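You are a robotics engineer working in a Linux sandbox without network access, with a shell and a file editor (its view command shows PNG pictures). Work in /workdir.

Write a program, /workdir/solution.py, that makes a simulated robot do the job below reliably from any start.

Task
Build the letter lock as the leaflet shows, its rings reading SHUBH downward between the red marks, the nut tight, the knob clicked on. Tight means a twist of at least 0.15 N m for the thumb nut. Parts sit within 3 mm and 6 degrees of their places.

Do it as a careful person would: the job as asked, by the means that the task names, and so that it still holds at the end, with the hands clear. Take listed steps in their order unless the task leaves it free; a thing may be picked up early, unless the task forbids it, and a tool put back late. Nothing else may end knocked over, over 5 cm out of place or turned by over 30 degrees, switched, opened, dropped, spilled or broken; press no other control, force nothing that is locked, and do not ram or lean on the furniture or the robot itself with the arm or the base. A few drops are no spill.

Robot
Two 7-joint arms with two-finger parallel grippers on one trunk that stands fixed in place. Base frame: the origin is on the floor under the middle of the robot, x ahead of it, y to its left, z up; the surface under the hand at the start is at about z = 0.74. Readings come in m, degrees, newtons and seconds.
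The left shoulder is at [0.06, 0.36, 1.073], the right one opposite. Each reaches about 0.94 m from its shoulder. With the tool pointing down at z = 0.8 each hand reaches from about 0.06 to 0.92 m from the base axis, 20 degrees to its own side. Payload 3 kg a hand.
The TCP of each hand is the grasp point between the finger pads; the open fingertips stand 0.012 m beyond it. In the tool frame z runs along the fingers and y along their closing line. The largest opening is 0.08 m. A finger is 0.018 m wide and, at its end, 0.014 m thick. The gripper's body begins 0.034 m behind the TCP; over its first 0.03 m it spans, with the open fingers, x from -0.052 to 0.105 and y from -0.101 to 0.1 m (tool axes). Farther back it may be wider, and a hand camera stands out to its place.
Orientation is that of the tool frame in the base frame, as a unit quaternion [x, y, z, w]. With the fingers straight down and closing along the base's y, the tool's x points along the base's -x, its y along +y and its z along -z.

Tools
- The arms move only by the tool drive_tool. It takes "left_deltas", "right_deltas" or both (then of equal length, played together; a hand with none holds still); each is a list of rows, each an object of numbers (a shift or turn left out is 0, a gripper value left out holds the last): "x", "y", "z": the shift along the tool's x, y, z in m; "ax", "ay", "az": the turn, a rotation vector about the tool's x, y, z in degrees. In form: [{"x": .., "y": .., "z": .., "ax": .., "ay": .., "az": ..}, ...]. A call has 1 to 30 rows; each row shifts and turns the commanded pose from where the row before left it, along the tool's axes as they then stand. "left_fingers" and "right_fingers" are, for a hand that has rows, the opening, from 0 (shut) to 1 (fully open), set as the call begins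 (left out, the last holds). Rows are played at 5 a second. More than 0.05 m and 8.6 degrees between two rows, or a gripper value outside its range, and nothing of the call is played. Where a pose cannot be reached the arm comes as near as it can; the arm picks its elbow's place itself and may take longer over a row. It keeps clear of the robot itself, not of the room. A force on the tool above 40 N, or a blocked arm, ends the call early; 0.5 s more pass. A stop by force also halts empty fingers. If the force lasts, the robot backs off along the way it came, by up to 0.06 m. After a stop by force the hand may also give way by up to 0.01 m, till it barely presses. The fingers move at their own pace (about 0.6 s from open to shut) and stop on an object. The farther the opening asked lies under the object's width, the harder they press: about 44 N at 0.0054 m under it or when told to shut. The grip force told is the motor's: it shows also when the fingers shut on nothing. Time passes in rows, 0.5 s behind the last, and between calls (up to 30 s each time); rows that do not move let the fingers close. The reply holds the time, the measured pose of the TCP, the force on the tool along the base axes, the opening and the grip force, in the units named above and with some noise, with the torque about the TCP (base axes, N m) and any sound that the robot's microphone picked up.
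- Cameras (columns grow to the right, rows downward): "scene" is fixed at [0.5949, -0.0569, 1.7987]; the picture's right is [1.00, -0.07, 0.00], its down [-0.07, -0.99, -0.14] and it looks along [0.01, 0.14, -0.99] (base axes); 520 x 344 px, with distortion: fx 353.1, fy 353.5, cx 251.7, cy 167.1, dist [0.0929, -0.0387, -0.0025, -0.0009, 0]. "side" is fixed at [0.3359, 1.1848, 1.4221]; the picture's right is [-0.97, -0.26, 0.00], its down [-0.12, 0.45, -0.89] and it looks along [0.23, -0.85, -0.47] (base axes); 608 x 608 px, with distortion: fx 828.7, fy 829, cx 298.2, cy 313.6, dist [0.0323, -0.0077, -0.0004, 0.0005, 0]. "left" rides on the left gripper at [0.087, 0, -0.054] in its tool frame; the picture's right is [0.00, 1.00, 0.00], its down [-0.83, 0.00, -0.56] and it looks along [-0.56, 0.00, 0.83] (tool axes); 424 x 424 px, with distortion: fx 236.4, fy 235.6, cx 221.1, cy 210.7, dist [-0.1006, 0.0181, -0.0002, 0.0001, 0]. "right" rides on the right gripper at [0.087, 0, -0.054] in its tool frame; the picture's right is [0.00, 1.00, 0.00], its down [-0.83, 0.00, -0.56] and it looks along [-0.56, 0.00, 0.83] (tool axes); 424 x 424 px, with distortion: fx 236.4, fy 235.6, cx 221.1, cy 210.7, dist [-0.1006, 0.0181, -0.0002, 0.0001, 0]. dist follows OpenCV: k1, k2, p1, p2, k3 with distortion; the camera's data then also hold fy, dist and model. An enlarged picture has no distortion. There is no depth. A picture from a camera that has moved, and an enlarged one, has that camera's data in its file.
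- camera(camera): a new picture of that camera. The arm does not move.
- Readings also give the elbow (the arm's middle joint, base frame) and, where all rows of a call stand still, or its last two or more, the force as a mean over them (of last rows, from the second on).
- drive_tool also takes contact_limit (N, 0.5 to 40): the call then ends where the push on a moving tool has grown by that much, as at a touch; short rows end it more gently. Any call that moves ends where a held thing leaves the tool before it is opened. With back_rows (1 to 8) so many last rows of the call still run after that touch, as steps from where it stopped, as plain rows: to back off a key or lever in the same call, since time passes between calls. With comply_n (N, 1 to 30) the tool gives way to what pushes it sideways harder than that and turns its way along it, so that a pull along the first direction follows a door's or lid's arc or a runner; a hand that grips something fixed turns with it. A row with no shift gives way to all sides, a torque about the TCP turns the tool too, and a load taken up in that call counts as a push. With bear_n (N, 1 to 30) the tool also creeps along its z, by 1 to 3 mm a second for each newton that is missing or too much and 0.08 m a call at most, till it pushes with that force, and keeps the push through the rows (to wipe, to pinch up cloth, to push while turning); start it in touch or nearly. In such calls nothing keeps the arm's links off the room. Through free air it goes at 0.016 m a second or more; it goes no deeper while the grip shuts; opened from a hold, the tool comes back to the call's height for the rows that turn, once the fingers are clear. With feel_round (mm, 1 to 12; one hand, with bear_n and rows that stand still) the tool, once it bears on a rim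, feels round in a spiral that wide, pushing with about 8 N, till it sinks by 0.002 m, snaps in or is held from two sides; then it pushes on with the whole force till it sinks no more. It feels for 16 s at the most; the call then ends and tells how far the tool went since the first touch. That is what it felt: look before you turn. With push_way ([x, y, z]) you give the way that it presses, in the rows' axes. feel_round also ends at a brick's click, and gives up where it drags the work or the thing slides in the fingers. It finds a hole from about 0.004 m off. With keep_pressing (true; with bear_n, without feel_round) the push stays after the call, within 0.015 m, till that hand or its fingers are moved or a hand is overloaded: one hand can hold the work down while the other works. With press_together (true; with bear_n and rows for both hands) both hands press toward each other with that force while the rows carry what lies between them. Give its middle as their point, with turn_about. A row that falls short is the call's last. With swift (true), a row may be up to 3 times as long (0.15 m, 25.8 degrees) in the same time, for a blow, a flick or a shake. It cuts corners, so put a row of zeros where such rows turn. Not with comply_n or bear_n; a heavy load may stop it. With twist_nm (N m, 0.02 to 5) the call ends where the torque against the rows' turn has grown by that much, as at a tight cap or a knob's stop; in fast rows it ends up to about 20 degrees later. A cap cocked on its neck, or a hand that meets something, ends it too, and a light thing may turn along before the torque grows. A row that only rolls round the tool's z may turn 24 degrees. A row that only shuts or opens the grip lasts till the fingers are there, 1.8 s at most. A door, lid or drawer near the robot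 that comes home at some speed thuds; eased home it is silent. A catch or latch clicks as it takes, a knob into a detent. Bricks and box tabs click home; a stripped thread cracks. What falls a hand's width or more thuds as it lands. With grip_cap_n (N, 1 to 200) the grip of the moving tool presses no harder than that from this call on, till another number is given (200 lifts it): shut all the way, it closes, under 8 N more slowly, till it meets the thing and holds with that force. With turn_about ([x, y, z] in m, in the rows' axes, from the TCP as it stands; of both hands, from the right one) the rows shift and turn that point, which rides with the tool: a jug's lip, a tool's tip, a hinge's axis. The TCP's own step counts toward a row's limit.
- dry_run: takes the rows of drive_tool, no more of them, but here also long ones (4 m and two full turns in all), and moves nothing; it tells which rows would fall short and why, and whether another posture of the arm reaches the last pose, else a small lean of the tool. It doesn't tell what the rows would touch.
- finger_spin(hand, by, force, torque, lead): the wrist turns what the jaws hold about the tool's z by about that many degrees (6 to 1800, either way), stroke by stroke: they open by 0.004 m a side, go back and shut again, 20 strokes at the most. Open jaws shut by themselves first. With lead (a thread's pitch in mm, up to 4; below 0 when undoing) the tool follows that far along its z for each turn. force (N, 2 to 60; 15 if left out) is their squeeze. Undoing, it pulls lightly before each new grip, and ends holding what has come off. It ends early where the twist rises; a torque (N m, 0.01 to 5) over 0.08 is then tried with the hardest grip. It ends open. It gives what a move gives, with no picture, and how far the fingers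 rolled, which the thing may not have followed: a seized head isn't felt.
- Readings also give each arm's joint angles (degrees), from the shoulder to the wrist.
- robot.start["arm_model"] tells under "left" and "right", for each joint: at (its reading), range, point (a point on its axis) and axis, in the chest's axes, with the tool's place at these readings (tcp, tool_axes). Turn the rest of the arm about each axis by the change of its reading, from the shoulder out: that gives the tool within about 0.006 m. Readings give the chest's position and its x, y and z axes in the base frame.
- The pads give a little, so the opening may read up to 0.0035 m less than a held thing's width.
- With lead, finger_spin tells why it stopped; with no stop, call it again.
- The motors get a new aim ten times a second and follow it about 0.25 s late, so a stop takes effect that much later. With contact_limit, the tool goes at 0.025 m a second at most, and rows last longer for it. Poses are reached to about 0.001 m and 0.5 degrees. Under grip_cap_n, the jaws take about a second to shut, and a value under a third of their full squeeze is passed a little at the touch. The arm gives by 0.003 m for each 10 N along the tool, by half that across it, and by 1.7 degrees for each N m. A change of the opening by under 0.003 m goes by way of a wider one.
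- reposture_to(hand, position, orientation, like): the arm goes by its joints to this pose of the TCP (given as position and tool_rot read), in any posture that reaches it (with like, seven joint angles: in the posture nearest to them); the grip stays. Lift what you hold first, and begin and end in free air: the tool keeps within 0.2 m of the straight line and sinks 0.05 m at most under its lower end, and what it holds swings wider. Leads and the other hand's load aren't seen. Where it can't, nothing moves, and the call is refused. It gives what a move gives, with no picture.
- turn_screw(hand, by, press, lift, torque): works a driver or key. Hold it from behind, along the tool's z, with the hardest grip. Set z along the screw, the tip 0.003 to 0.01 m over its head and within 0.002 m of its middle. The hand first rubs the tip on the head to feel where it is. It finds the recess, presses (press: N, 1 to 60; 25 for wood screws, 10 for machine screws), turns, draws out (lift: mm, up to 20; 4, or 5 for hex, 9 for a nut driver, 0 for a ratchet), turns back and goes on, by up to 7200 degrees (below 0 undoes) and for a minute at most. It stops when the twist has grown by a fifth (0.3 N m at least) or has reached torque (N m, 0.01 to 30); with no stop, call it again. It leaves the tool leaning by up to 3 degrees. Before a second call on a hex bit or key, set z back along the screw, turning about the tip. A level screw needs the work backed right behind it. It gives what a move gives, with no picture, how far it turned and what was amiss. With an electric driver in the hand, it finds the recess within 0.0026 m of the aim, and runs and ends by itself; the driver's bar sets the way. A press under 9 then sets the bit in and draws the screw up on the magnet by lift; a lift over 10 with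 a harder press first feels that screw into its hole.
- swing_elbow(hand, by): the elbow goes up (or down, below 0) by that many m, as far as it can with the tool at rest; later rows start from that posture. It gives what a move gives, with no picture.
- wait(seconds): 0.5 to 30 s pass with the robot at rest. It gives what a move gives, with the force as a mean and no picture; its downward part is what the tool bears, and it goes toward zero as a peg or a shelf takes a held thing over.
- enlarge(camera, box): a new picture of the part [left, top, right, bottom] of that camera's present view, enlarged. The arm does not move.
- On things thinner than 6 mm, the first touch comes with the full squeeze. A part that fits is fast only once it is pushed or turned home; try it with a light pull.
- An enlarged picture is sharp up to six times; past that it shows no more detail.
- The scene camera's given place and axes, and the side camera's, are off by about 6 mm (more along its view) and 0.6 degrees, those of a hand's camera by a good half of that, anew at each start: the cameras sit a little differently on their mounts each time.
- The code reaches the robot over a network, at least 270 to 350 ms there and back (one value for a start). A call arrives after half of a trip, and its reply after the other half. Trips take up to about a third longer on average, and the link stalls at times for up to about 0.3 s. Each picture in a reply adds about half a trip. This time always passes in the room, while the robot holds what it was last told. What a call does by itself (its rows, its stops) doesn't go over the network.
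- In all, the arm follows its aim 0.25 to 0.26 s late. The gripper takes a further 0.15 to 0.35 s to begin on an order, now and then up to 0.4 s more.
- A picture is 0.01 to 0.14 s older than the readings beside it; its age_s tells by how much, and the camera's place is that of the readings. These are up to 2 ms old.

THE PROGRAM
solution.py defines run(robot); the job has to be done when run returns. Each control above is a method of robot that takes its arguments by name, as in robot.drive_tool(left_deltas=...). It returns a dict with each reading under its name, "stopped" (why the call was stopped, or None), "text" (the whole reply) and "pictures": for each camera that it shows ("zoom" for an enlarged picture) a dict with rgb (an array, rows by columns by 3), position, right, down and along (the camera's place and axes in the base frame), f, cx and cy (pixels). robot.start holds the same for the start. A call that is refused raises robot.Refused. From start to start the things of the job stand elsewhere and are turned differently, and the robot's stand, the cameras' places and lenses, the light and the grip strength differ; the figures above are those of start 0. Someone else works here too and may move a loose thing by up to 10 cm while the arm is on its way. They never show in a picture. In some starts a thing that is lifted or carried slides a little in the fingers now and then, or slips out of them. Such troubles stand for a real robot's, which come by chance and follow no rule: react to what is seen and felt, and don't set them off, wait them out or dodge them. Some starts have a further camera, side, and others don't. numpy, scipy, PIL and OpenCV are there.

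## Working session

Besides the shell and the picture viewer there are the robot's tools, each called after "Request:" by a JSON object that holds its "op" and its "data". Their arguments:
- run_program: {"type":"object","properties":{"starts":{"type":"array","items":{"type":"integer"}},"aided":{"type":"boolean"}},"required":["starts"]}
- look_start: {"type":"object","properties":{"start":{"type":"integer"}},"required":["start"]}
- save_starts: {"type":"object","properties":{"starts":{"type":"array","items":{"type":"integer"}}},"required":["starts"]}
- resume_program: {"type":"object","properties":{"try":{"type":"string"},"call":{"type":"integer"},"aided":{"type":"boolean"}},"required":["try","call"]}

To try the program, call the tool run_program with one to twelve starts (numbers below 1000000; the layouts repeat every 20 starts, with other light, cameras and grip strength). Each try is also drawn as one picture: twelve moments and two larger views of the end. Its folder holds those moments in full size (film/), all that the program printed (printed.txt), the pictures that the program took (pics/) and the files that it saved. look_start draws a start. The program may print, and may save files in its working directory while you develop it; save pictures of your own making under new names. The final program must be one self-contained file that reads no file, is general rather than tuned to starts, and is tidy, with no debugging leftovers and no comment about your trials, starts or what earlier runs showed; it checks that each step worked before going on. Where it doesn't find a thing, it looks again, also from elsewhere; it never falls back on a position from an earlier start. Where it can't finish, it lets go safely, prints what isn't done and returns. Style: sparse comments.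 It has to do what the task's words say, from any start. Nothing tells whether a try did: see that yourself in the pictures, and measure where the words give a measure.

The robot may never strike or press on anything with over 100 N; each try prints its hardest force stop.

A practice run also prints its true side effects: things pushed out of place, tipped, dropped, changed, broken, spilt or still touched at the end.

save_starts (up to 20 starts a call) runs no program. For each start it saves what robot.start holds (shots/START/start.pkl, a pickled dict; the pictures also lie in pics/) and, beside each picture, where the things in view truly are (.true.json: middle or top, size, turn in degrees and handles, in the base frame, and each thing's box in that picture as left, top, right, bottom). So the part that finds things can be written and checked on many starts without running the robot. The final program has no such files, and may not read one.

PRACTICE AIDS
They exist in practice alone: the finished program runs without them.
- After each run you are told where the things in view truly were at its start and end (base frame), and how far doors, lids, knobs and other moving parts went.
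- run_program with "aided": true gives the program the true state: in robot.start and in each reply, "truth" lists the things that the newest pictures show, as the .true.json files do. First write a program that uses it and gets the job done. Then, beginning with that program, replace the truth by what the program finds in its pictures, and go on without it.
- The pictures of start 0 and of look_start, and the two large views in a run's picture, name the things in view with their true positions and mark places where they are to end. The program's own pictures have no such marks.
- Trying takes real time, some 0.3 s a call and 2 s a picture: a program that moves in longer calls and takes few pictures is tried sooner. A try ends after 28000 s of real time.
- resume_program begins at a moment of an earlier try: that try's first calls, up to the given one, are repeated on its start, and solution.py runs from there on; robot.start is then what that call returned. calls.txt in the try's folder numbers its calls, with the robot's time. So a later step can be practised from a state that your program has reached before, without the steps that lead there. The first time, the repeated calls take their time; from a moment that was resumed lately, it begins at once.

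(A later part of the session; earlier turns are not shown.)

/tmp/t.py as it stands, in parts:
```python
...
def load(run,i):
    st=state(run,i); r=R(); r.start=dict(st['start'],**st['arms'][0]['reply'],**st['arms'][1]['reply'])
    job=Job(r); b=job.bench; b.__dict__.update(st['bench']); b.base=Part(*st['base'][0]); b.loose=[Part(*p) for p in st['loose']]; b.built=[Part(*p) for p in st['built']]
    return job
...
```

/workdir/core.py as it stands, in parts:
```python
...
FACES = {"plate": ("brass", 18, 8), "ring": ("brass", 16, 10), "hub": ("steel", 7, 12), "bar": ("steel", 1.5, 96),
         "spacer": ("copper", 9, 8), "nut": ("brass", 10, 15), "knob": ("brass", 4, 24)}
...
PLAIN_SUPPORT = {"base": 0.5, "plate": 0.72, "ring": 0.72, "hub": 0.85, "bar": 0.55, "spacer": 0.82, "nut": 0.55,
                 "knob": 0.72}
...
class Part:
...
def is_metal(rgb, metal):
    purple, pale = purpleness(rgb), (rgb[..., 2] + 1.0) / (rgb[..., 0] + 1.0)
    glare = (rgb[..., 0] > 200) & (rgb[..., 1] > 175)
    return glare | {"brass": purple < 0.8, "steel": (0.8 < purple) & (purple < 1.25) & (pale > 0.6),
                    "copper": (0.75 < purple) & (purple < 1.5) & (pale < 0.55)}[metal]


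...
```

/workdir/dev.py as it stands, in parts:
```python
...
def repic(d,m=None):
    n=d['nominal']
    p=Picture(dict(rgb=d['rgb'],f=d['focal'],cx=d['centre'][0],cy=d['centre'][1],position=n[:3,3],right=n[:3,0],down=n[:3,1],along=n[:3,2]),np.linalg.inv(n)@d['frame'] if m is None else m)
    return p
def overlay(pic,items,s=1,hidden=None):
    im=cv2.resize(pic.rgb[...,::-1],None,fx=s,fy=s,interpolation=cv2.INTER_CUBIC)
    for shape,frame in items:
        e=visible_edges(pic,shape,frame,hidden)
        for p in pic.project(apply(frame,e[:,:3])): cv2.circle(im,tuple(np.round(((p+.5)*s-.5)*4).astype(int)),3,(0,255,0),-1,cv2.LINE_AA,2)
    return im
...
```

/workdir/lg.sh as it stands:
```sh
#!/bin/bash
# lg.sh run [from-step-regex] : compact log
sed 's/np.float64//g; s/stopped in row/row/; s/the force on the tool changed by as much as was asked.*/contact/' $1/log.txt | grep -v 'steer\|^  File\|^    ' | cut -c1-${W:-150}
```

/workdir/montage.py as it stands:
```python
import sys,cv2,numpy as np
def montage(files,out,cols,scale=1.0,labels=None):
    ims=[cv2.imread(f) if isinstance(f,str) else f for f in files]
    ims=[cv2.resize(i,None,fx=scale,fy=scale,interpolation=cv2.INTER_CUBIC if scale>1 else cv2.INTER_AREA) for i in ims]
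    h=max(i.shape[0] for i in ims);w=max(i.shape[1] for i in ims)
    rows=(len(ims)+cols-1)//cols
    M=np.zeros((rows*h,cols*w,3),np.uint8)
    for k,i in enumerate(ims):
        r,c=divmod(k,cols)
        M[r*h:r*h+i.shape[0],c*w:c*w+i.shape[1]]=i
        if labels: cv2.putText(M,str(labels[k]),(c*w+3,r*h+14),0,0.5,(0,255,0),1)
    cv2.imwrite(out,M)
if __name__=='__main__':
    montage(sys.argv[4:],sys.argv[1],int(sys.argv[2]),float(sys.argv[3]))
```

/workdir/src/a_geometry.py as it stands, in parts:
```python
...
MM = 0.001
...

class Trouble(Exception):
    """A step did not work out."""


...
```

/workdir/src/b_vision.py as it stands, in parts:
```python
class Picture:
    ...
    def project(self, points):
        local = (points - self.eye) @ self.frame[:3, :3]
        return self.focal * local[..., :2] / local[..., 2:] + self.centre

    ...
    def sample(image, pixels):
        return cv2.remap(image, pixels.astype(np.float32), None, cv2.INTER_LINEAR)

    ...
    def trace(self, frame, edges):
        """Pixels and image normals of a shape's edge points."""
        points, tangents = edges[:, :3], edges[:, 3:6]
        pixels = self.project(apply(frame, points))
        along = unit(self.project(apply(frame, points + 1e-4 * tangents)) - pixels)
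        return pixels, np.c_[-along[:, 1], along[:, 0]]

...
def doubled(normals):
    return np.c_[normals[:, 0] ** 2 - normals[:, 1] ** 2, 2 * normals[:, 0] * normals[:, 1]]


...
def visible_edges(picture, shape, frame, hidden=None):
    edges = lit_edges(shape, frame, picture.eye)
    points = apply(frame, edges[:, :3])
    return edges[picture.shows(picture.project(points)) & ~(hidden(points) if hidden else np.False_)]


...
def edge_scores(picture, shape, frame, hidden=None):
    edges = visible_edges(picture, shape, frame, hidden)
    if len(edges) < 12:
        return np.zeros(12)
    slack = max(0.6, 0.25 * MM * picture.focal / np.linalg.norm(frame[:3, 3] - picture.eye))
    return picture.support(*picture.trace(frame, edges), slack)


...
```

```bash
cd /workdir && f(){ W=120 ./lg.sh runs/015_start$1 | sed -n "/$2/,\$p" | grep -v 'seated\|yaws' | awk '$3!="astray" || $(NF-1)>0.5' | sed 's/Trouble(//' | head -$3; echo; }; f 21 'step 9' 32; f 34 'INJECT spacer' 22; f 15 'step 9' 40
```

```text
 456 1121.6 == step 9 ring S call 456
 477 1166.0 map ba68 kn71 nu88 pl92
 517 1265.5 map ba64 kn66 nu84 pl95 sp81
 584 1492.9 TROUBLE 'no ring was found')
 609 1544.6 map ba67 kn69 nu87 pl92
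 648 1643.9 map ba59 kn64 nu85 pl94 sp81
 657 1696.1 TROUBLE 'the ring cannot be reached')
 667 1739.8 TROUBLE 'the ring cannot be reached')
 718 1889.6 map ba69 kn70 nu87 pl93 sp80
 758 1991.8 map ba59 kn66 nu84 pl94 sp78
 763 2033.1 astray ring 1.27 [697.6 384.3 786.7] tilt 64.76 0.68 False
 766 2044.9 pick ring left -90.10 -15 [-3.7  5.5 -0.1] 0.14 cost 1.91
 766 2044.9 TROUBLE 'the ring is no longer where it was seen')
 769 2050.9 TROUBLE 'the left arm did not get to its place')
 771 2052.9 TROUBLE 'the left arm did not get to its place')
 773 2055.0 TROUBLE 'the left arm did not get to its place')
 775 2057.0 TROUBLE 'the left arm did not get to its place')
 777 2059.1 TROUBLE 'the left arm did not get to its place')
 779 2061.1 TROUBLE 'the left arm did not get to its place')
 781 2063.1 TROUBLE 'the left arm did not get to its place')
 783 2065.2 TROUBLE 'the left arm did not get to its place')
 783 2065.2 Traceback (most recent call last):
<run_path>.Trouble: the ring S could not be fitted

 784 2070.8 finished

 441 1071.7 INJECT spacer at [677.   12.3 890.1] [(array([667., -26., 776.]), 0)]
   [441 drive_tool] the held thing left the tool (injected) 
 441 1077.2 TROUBLE 'the left arm was stopped: the held thing left the tool (injected)')
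 453 1112.2 astray spacer 0.53 [666.8 -26.1 776.2] tilt 0.10 0.64 False
 455 1117.7 side 47.55 18.80
 455 1117.7 examine spacer [666.7 -26.1 772.3] 0.98 tilt 0.00
 458 1124.9 pick spacer left -116.44 15 [-1.2 -8.4  0.7] 0.14 cost 4.66
 458 1124.9 TROUBLE 'the spacer is no longer where it was seen')
 489 1197.2 map ba57 kn54 nu86 pl93
 528 1304.9 map ba62 ba52 kn54 nu84 pl91
 537 1359.2 astray spacer 0.90 [854.7 339.3 773.1] tilt 63.79 0.57 False
 592 1533.1 TROUBLE 'no spacer was found')
 619 1594.5 map ba55 kn54 nu87 pl91
 638 1642.5 TROUBLE 'the left arm did not get to its place')
 664 1696.7 map ba59 kn52 nu86 pl92
 680 1739.8 TROUBLE 'the left arm did not get to its place')
 705 1795.9 map ba58 kn55 nu87 pl91
 720 1835.2 TROUBLE 'the left arm did not get to its place')
 746 1890.2 map ba56 kn55 nu86 pl91
 761 1934.5 TROUBLE 'the left arm did not get to its place')
 787 1989.2 map ba58 kn55 nu87 pl92
 802 2031.8 TROUBLE 'the left arm did not get to its place')

 680 1750.5 == step 9 ring S call 680
 701 1794.9 map ba65 kn57 nu78 pl90 sp86
 742 1899.2 map ba62 nu78 pl84 ri48 sp85
 748 1964.8 astray ring 1.17 [ 323.2 -556.4  761. ] tilt 91.13 0.71 False
 751 1980.8 pick ring right 90.30 -40 [ 6.4 -1.3 -0.2] 0.45 cost 9.67
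 751 1980.8 TROUBLE 'the ring is no longer where it was seen')
 802 2122.9 map ba63 kn57 nu79 pl90 sp84
 841 2224.8 map ba59 nu78 pl83 ri47 sp87
 908 2467.3 TROUBLE 'no ring was found')
 943 2561.4 TROUBLE 'the left arm did not get to its place')
 993 2690.2 map ba63 kn54 nu79 pl88 sp83
1010 2733.2 TROUBLE 'the left arm did not get to its place')
1029 2795.1 astray ring 1.02 [ 396.5 -556.7  808. ] tilt 91.36 0.51 False
1032 2806.7 pick ring right -90.46 -40 [-2.8 -0.5 -9.2] 0.60 cost 1.19
1037 2817.5 grip 0.00 17.8 [-0.9  0.5  0.2]
1037 2817.5 TROUBLE 'the grip on the ring failed')
1050 2867.4 astray ring 1.08 [ 310.6 -556.6  765.6] tilt 91.20 0.73 False
1053 2879.3 pick ring right 101.91 -40 [ 0.2 -1.4 -0.1] 0.49 cost 10.73
1058 2890.0 grip 0.00 24.5 [-0.9 -0.2  0.6]
1058 2890.0 TROUBLE 'the grip on the ring failed')
1079 2960.1 TROUBLE 'the ring cannot be reached')
1103 3045.5 TROUBLE 'the ring cannot be reached')
1114 3095.9 astray ring 0.83 [ 326.6 -557.2  772.8] tilt 90.31 0.62 False
1114 3095.9 TROUBLE 'the ring cannot be reached')
1130 3159.7 astray ring 0.80 [ 323.  -557.4  772.9] tilt 89.57 0.63 False
1130 3159.7 TROUBLE 'the ring cannot be reached')
1149 3236.7 astray ring 0.82 [ 321.9 -556.8  784.9] tilt 90.55 0.58 False
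1149 3236.7 TROUBLE 'the ring cannot be reached')
1166 3309.3 TROUBLE 'the left arm did not get to its place')
1166 3309.3 Traceback (most recent call last):
<run_path>.Trouble: the ring S could not be fitted

1167 3314.8 finished
```

```bash
cd /workdir && cat > t_false.py <<'E'
from dev import *
import re
def feats(pic,part):
    e=visible_edges(pic,part.shape,part.frame)
    if len(e)<12: return None
    px,n=pic.trace(part.frame,e); s=edge_scores(pic,part.shape,part.frame)/PLAIN_SUPPORT[part.kind]
    w=np.exp(2*(doubled(n)@np.array([[np.cos(a),np.sin(a)] for a in np.linspace(0,2*np.pi,8,endpoint=False)]).T-1))
    bins=(s@w)/w.sum(0)
    rgb=pic.sample(pic.rgb,pic.project(part.cloud)[None])[0]
    return s.mean(),bins.min(),np.mean(is_metal(rgb,FACES[part.kind][0])),np.mean(is_metal(rgb,'steel'))
rows=[];ims=[]
for r in sorted(glob.glob('runs/01[45]_*')):
    for l in open(r+'/log.txt'):
        w=l.split()
        if len(w)>3 and w[2]=='astray':
            d,fr=pickle.load(open(f'{r}/fit_{int(w[0]):04d}.pkl','rb')); cl=float(w[-2])
            if cl<0.45: continue
            pic=repic(d); part=Part(w[3],fr[0]); F=feats(pic,part)
            if F is None or (part.tilt<4 and cl>.8): continue
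            rows.append(f"{len(rows)} {r[9:]} {w[0]} {w[3]} tilt {part.tilt:.0f} {(part.middle/MM).round()} clar {cl:.2f} | "+' '.join(f'{x:.2f}' for x in F)+' '+w[-1])
            im=cv2.resize(overlay(pic,[(part.shape,part.frame)]),(150,150),interpolation=cv2.INTER_AREA); cv2.putText(im,str(len(rows)-1),(2,14),0,.5,(255,255,0),1); ims.append(im)
print('\n'.join(rows)); montage(ims,'v/m.png',10)
E
OMP_NUM_THREADS=1 python3 t_false.py | sed 's/start//'
```

```text
0 0 478 spacer tilt 73 [ 625. -509.  731.] clar 0.49 | 0.44 0.10 0.82 0.08 False
1 0 490 spacer tilt 93 [491. -13. 751.] clar 0.47 | 0.18 0.03 0.68 0.01 False
2 0 500 spacer tilt 83 [590.  80. 798.] clar 0.49 | 0.57 0.55 0.85 0.00 False
3 3 584 nut tilt 180 [ 737. -232.  761.] clar 0.84 | 0.78 0.70 0.76 0.13 False
4 3 601 nut tilt 180 [ 737. -232.  761.] clar 0.88 | 0.84 0.77 0.73 0.13 False
5 3 619 nut tilt 180 [ 737. -232.  761.] clar 0.90 | 0.82 0.76 0.73 0.13 False
6 3 637 nut tilt 179 [ 737. -232.  761.] clar 0.91 | 0.84 0.78 0.71 0.15 False
7 3 655 nut tilt 179 [ 737. -232.  761.] clar 0.90 | 0.85 0.78 0.75 0.12 False
8 3 673 nut tilt 180 [ 737. -232.  761.] clar 0.81 | 0.79 0.71 0.75 0.12 False
9 3 691 nut tilt 180 [ 737. -232.  761.] clar 0.90 | 0.86 0.80 0.74 0.12 False
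10 3 709 nut tilt 180 [ 737. -232.  761.] clar 0.89 | 0.79 0.73 0.70 0.15 False
11 3 728 nut tilt 180 [ 737. -232.  761.] clar 0.85 | 0.79 0.75 0.74 0.14 False
12 3 747 nut tilt 180 [ 737. -232.  761.] clar 0.87 | 0.84 0.77 0.73 0.16 False
13 3 779 nut tilt 180 [ 739. -232.  761.] clar 0.80 | 0.84 0.77 0.70 0.15 False
14 13 91 hub tilt 177 [645.  43. 778.] clar 0.79 | 0.85 0.78 0.77 0.77 False
15 13 117 hub tilt 179 [639. 240. 764.] clar 0.72 | 0.70 0.59 0.87 0.87 False
16 13 681 bar tilt 97 [ 490. -389.  753.] clar 0.57 | 0.47 0.09 0.01 0.01 False
17 13 685 bar tilt 88 [661.  25. 767.] clar 0.48 | 0.26 0.21 0.11 0.11 False
18 13 694 bar tilt 92 [851. 418. 747.] clar 0.53 | 0.49 0.16 0.71 0.71 False
19 13 703 bar tilt 89 [ 808. -126.  765.] clar 0.95 | 1.17 0.91 0.84 0.84 False
20 13 799 bar tilt 92 [661.  12. 771.] clar 0.50 | 0.57 0.35 0.00 0.00 False
21 13 805 bar tilt 71 [656.  18. 789.] clar 0.51 | 0.09 0.01 0.02 0.02 False
22 13 816 bar tilt 100 [486. 388. 761.] clar 0.62 | 0.80 0.19 0.07 0.07 False
23 13 832 bar tilt 85 [850. 399. 748.] clar 0.54 | 0.56 0.36 0.85 0.85 False
24 13 842 bar tilt 105 [ 486. -390.  762.] clar 0.56 | 0.50 0.06 0.00 0.00 False
25 15 748 ring tilt 91 [ 323. -556.  761.] clar 0.71 | 0.20 0.05 0.03 0.04 False
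26 15 847 ring tilt 91 [ 326. -557.  760.] clar 0.48 | 0.18 0.05 0.01 0.05 False
27 15 902 ring tilt 93 [ 306. -557.  765.] clar 0.50 | 0.20 0.08 0.01 0.00 False
28 15 1029 ring tilt 91 [ 397. -557.  808.] clar 0.51 | 0.01 0.00 0.00 0.00 False
29 15 1050 ring tilt 91 [ 311. -557.  766.] clar 0.73 | 0.16 0.03 0.01 0.01 False
30 15 1079 ring tilt 91 [ 330. -557.  781.] clar 0.47 | 0.04 0.02 0.00 0.00 False
31 15 1103 ring tilt 91 [ 306. -557.  783.] clar 0.48 | 0.11 0.05 0.01 0.00 False
32 15 1114 ring tilt 90 [ 327. -557.  773.] clar 0.62 | 0.08 0.04 0.01 0.00 False
33 15 1130 ring tilt 90 [ 323. -557.  773.] clar 0.63 | 0.07 0.03 0.01 0.00 False
34 15 1149 ring tilt 91 [ 322. -557.  785.] clar 0.58 | 0.12 0.04 0.00 0.00 False
35 15 1161 ring tilt 83 [ 185. -501.  782.] clar 0.48 | 0.20 0.06 0.00 0.93 False
36 16 531 bar tilt 93 [591.  73. 778.] clar 0.99 | 1.08 0.58 0.68 0.68 False
37 21 657 ring tilt 67 [943. 175. 782.] clar 0.48 | 0.16 0.11 0.08 0.91 False
38 21 667 ring tilt 98 [957. 266. 766.] clar 0.48 | 0.18 0.14 0.06 0.94 False
39 21 763 ring tilt 65 [698. 384. 787.] clar 0.68 | 0.84 0.17 0.00 0.03 False
40 23 237 ring tilt 18 [ 580. -239.  770.] clar 0.88 | 0.91 0.84 0.68 0.30 False
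41 23 613 bar tilt 96 [620. -55. 770.] clar 0.51 | 0.57 0.29 0.02 0.02 False
42 23 621 bar tilt 90 [597.  -3. 774.] clar 0.47 | 0.40 0.08 0.00 0.00 False
43 23 629 bar tilt 88 [597.  21. 773.] clar 0.46 | 0.29 0.07 0.01 0.01 False
44 23 680 bar tilt 90 [633. -54. 772.] clar 0.60 | 0.73 0.40 0.01 0.01 False
45 23 688 bar tilt 91 [597.  -3. 773.] clar 0.45 | 0.41 0.12 0.00 0.00 False
46 23 692 bar tilt 87 [639. -54. 772.] clar 0.55 | 0.67 0.30 0.04 0.04 False
47 23 714 bar tilt 91 [617. -54. 772.] clar 0.46 | 0.60 0.21 0.03 0.03 False
48 23 722 bar tilt 95 [597.   1. 773.] clar 0.48 | 0.26 0.10 0.01 0.01 False
49 23 730 bar tilt 90 [598.   7. 774.] clar 0.50 | 0.45 0.19 0.00 0.00 False
50 23 749 bar tilt 88 [619. -54. 771.] clar 0.45 | 0.57 0.12 0.07 0.07 False
51 23 753 bar tilt 91 [632. -55. 773.] clar 0.68 | 0.85 0.36 0.07 0.07 False
52 23 763 bar tilt 86 [660.   1. 772.] clar 0.48 | 0.13 0.10 0.10 0.10 False
53 23 799 bar tilt 91 [625. -55. 769.] clar 0.56 | 0.56 0.08 0.07 0.07 False
54 23 811 bar tilt 90 [597.   1. 773.] clar 0.54 | 0.44 0.16 0.00 0.00 False
55 23 816 bar tilt 87 [597.  21. 773.] clar 0.45 | 0.23 0.11 0.01 0.01 False
56 23 834 bar tilt 90 [633. -54. 772.] clar 0.61 | 0.77 0.41 0.01 0.01 False
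57 23 842 bar tilt 90 [597. -18. 774.] clar 0.50 | 0.48 0.22 0.00 0.00 False
58 23 868 bar tilt 90 [633. -54. 772.] clar 0.59 | 0.75 0.43 0.01 0.01 False
59 23 872 bar tilt 94 [597. -14. 771.] clar 0.46 | 0.36 0.21 0.00 0.00 False
60 23 903 bar tilt 90 [632. -54. 772.] clar 0.61 | 0.75 0.40 0.03 0.03 False
61 23 915 bar tilt 93 [646. -55. 771.] clar 0.49 | 0.58 0.10 0.02 0.02 False
62 23 937 bar tilt 95 [638. -55. 770.] clar 0.50 | 0.63 0.13 0.06 0.06 False
63 23 953 bar tilt 90 [598.   7. 774.] clar 0.52 | 0.50 0.32 0.00 0.00 False
64 31 607 nut tilt 10 [636. -32. 861.] clar 0.51 | 0.38 0.25 0.91 0.07 False
65 31 686 nut tilt 71 [842.  27. 777.] clar 0.47 | 0.35 0.20 0.58 0.78 False
66 31 708 nut tilt 86 [837. 328. 760.] clar 0.55 | 0.39 0.17 0.44 0.93 False
67 32 444 ring tilt 3 [742. -96. 777.] clar 0.75 | 0.73 0.53 0.81 0.18 False
68 32 456 ring tilt 2 [729. -38. 816.] clar 0.64 | 0.48 0.40 0.43 0.55 True
69 32 539 ring tilt 68 [917. 184. 776.] clar 0.47 | 0.22 0.05 0.03 0.76 False
70 32 588 ring tilt 2 [742. -96. 777.] clar 0.79 | 0.77 0.57 0.81 0.16 False
71 32 596 ring tilt 8 [729. -38. 815.] clar 0.47 | 0.31 0.29 0.45 0.58 True
72 32 604 ring tilt 100 [697. -47. 783.] clar 0.46 | 0.22 0.12 0.33 0.14 False
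73 34 453 spacer tilt 0 [667. -26. 776.] clar 0.64 | 0.51 0.46 0.41 0.13 False
74 34 537 spacer tilt 64 [855. 339. 773.] clar 0.57 | 0.78 0.14 1.00 0.00 False
75 34 551 spacer tilt 102 [856. 363. 763.] clar 0.45 | 0.27 0.05 0.82 0.03 False
76 37 331 ring tilt 25 [629.  16. 810.] clar 0.72 | 0.85 0.62 0.78 0.35 False
```

View /workdir/v/m.png

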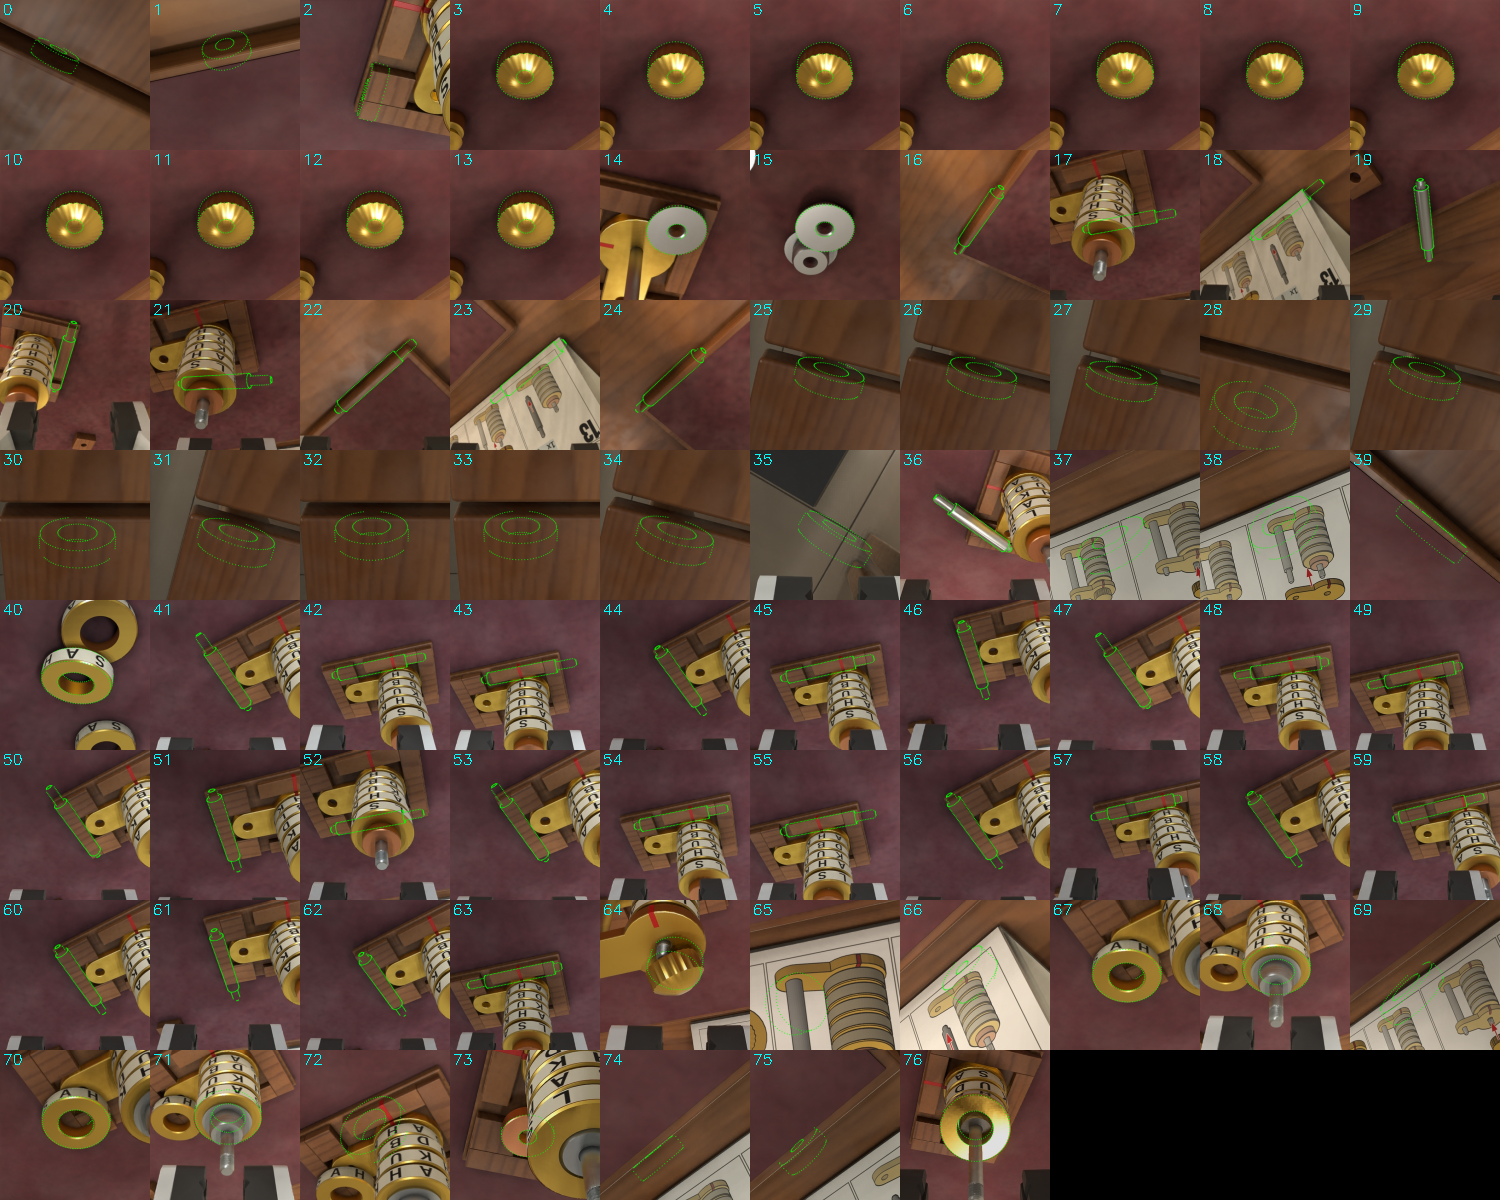

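```bash
cd /workdir && W=135 ./lg.sh runs/015_start13 | grep -v 'seated\|yaws\|read\|hold\|tip\|letter' | sed -n '1,200p' | grep -n 'map\|INJECT\|TROUBLE\|== step\|pick\|put\|HEARD\|bar' | cut -d: -f2- | sed 's/Trouble(//' | head -64; echo; sed -n '/step 11/,/TROUBLE/p' runs/015_start23/log.txt | sed 's/stopped in row/row/; s/the force on the tool changed by as much as was asked.*/contact/' | grep -v 'contact\|steer' | cut -c1-120 | head -22
```

```text
  23   51.6 map hu70 hu64 hu62 hu54 hu50 ri71 ri66 ri65 ri63 ri62
  50  114.1 map ba63 hu78 hu65 hu63 hu56 hu49 kn43 nu81 pl65 pl64 ri71 ri66 ri64 ri62 ri62 sp70
  55  141.8 == step 0 hub call 55
  63  165.4 pick hub left 55.00 40 [ 0.2  0.4 -0.3] 1.14 cost 4.85
  75  182.0 INJECT hub at [630.4  13.6 894.1] [(array([645.,  43., 778.]), 177)]
  75  186.4 TROUBLE 'the left arm was stopped: the held thing left the tool (injected)')
  95  263.2 pick hub left -172.18 145 [-0.9  0.1 -0. ] 0.95 cost 7.06
 106  278.0 INJECT hub at [ 629.3  263.9 1028.6] [(array([639., 240., 764.]), 180)]
 106  284.7 TROUBLE 'the left arm was stopped: the held thing left the tool (injected)')
 120  345.8 pick hub left -76.91 -170 [-0.2 -0.2  0.3] 0.91 cost 3.09
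 146  418.9 put [729.3 -81.  758.3] 0.00 [-0.1 -0.7 -0.5]
 162  461.0 pick hub left 55.00 40 [ 0.   0.3 -0.6] 1.13 cost 4.70
 167  473.3 TROUBLE 'the grip on the hub failed')
 180  503.8 pick hub left 55.00 40 [-0.2  0.2 -0.3] 1.14 cost 4.56
 209  568.0 == step 1 ring H call 209
 218  592.0 pick ring right 11.97 40 [-0.1  0.8  0.9] 0.96 cost 4.75
 240  644.1 == step 2 hub call 240
 249  673.5 pick hub right 160.00 40 [-0.5 -0.2  1. ] 1.13 cost 5.24
 277  732.8 == step 3 ring B call 277
 284  750.3 pick ring right -72.63 40 [0.7 0.1 0.6] 1.24 cost 4.62
 307  808.4 == step 4 hub call 307
 314  829.6 pick hub right -85.00 40 [ 0.5 -0.1  1.1] 1.12 cost 5.30
 324  844.3 INJECT hub at [657.2 -29.1 893.5] [(array([686., -45., 764.]), 0)]
 324  848.1 TROUBLE 'the right arm was stopped: the held thing left the tool (injected)')
 341  914.9 pick hub right -2.77 0 [-1.   0.8  1.1] 0.96 cost 2.50
 353  949.1 put [629.  114.4 758.3] 0.00 [ 0.4  1.1 -0.3]
 372  999.5 pick hub left 55.00 40 [ 0.1  0.2 -0.6] 1.13 cost 4.92
 399 1055.5 == step 5 ring U call 399
 407 1079.2 pick ring right 77.29 40 [-0.9  0.3  0.7] 1.04 cost 4.71
 429 1129.7 == step 6 hub call 429
 438 1155.6 pick hub left 85.00 40 [ 0.2  0.4 -0.3] 1.14 cost 4.41
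 465 1212.1 == step 7 ring H call 465
 474 1235.3 pick ring right 67.20 40 [-0.6  0.2  0.9] 1.10 cost 4.67
 497 1290.6 == step 8 hub call 497
 505 1314.5 pick hub left -125.00 40 [-0.3  0.2 -0.5] 1.14 cost 3.81
 533 1370.8 == step 9 ring S call 533
 542 1394.4 pick ring right 77.11 40 [-0.7  0.4  0.7] 1.06 cost 3.84
 564 1442.6 == step 10 spacer call 564
 572 1463.4 pick spacer left -20.00 15 [ 0.2 -0.2 -0.7] 1.10 cost 3.64
 601 1518.2 == step 11 bar call 601
 623 1566.7 map kn51 nu80 pl66
 665 1674.2 map kn48 nu80 pl67
 669 1717.1 astray bar 1.24 [661.7  25.3 765.5] tilt 88.30 0.37 False
 675 1737.4 astray bar 1.21 [663.6   9.8 778.4] tilt 112.13 0.40 False
 681 1756.6 astray bar 0.99 [ 489.8 -389.3  752.6] tilt 97.48 0.57 False
 685 1771.5 astray bar 0.98 [660.9  25.  767. ] tilt 87.53 0.48 False
 689 1784.9 astray bar 0.96 [ 800.8 -402.7  817.4] tilt 74.96 0.28 False
 694 1800.4 astray bar 0.94 [850.6 417.7 746.6] tilt 92.31 0.53 False
 699 1820.5 astray bar 0.93 [596.    5.4 798.7] tilt 83.20 0.36 False
 703 1835.3 astray bar 0.87 [ 808.4 -125.9  765. ] tilt 89.30 0.95 False
 706 1852.1 pick bar right 155.34 135 [ 0.2 -0.9  2.1] 0.91 cost 3.55
 716 1865.6 INJECT bar at [ 824.9 -135.3  901.5] [(array([959.,  -7., 747.]), 90)]
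 716 1871.2 TROUBLE 'the right arm was stopped: the held thing left the tool (injected)')
 750 1977.3 map kn48 nu82 pl66
 790 2082.3 map kn57 nu81 pl67
 794 2125.0 astray bar 1.13 [661.8  24.9 765.8] tilt 89.25 0.35 False
 799 2144.8 astray bar 1.12 [660.6  11.7 771.4] tilt 91.63 0.50 False
 805 2165.0 astray bar 1.10 [655.8  18.1 789.5] tilt 71.07 0.51 False
 812 2186.8 astray bar 0.87 [849.9 419.4 748.1] tilt 86.70 0.36 False
 816 2200.7 astray bar 0.84 [486.4 388.4 761. ] tilt 99.69 0.62 False
 822 2221.5 astray bar 0.84 [596.5   4.9 797.5] tilt 85.29 0.37 False
 826 2236.2 astray bar 0.83 [ 801.4 -394.7  779.7] tilt 76.17 0.28 False
 832 2253.1 astray bar 0.82 [849.5 398.9 748.5] tilt 85.50 0.54 False
 838 2274.0 astray bar 0.79 [596.7  25.1 793. ] tilt 98.04 0.32 False

 522 1252.7 == step 11 bar call 522
 526 1263.3 examine bar [ 733.2 -152.6  764.5] 1.10 tilt 0.00
 529 1269.5 pick bar right 75.00 0 [ 0.5 -1.2  1.4] 0.95 cost 4.09
 534 1279.8 grip 12.40 27.2 [0.4 0.3 0.6]
 538 1285.7 hold [0.9 1.1 0. ] 0.53 12.40 TRUE fwd -1.8 side 0.2 up -0.4 tilt 0
 538 1285.7 SLID [ 0.2 -1.4  1.4] [-0.4  0.1 -0. ] 0.71
 544 1300.7 lower [-0.1 -0.2  8.8] [0.5 0.  0.8]
 547 1306.5 lower [-0.   0.8  8.9] [-0.4  0.4  0.7]
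 550 1312.0 lower [-0.1  0.   8.8] [0.4 0.7 0.3]
 552 1316.1 lower [-0.1 -0.5  8.8] [ 0.1  0.3 -0.1]
 554 1320.3 lower [ 0.9 -1.2  9. ] [ 0.6 -0.2  1.2]
 556 1324.2 lower [ 0.8 -1.   8.7] [0.3 0.5 0.4]
 558 1328.5 lower [ 1.  -0.5  8.8] [-0.2  0.3  0.5]
 560 1332.3 lower [0.9 0.  8.8] [ 0.4 -1.2  0.6]
 562 1336.7 lower [-1.   1.3  8.8] [-0.3  0.4  0.3]
 564 1340.7 lower [-0.5  0.   8.8] [0.1 0.7 0.3]
 566 1344.7 lower [-1.3 -0.2  9. ] [0.2 0.7 0.7]
 568 1348.4 lower [0.7 0.3 8.9] [ 0.4 -0.8  0.3]
 569 1349.8 TROUBLE Trouble('the bar stopped 9 mm over its seat')
```

```bash
cd /workdir && wc -l src/* && ls
```

```text
  113 src/a_geometry.py
  272 src/b_vision.py
  237 src/bb_parts.py
  218 src/c_arm.py
  129 src/d_bench.py
  165 src/dd_plan.py
  489 src/e_job.py
 1623 total
__pycache__
band.npy
build.sh
cal0.npy
core.py
dev.py
devtail.py
droptail.py
exp_fallen.py
final.sh
final_tail.py
fit0.py
injtail.py
kin.py
lg.sh
lib.py
mk.sh
montage.py
pics
prof.py
runs
shots
solution.py
src
src_v12
src_v14
start0
stats.py
t_cal.py
t_col.py
t_det.py
t_dims.py
t_drift.py
t_fallen.py
t_false.py
t_glyph.py
t_map.py
t_plan.py
t_read.py
t_survey.py
unwrap.py
v
```

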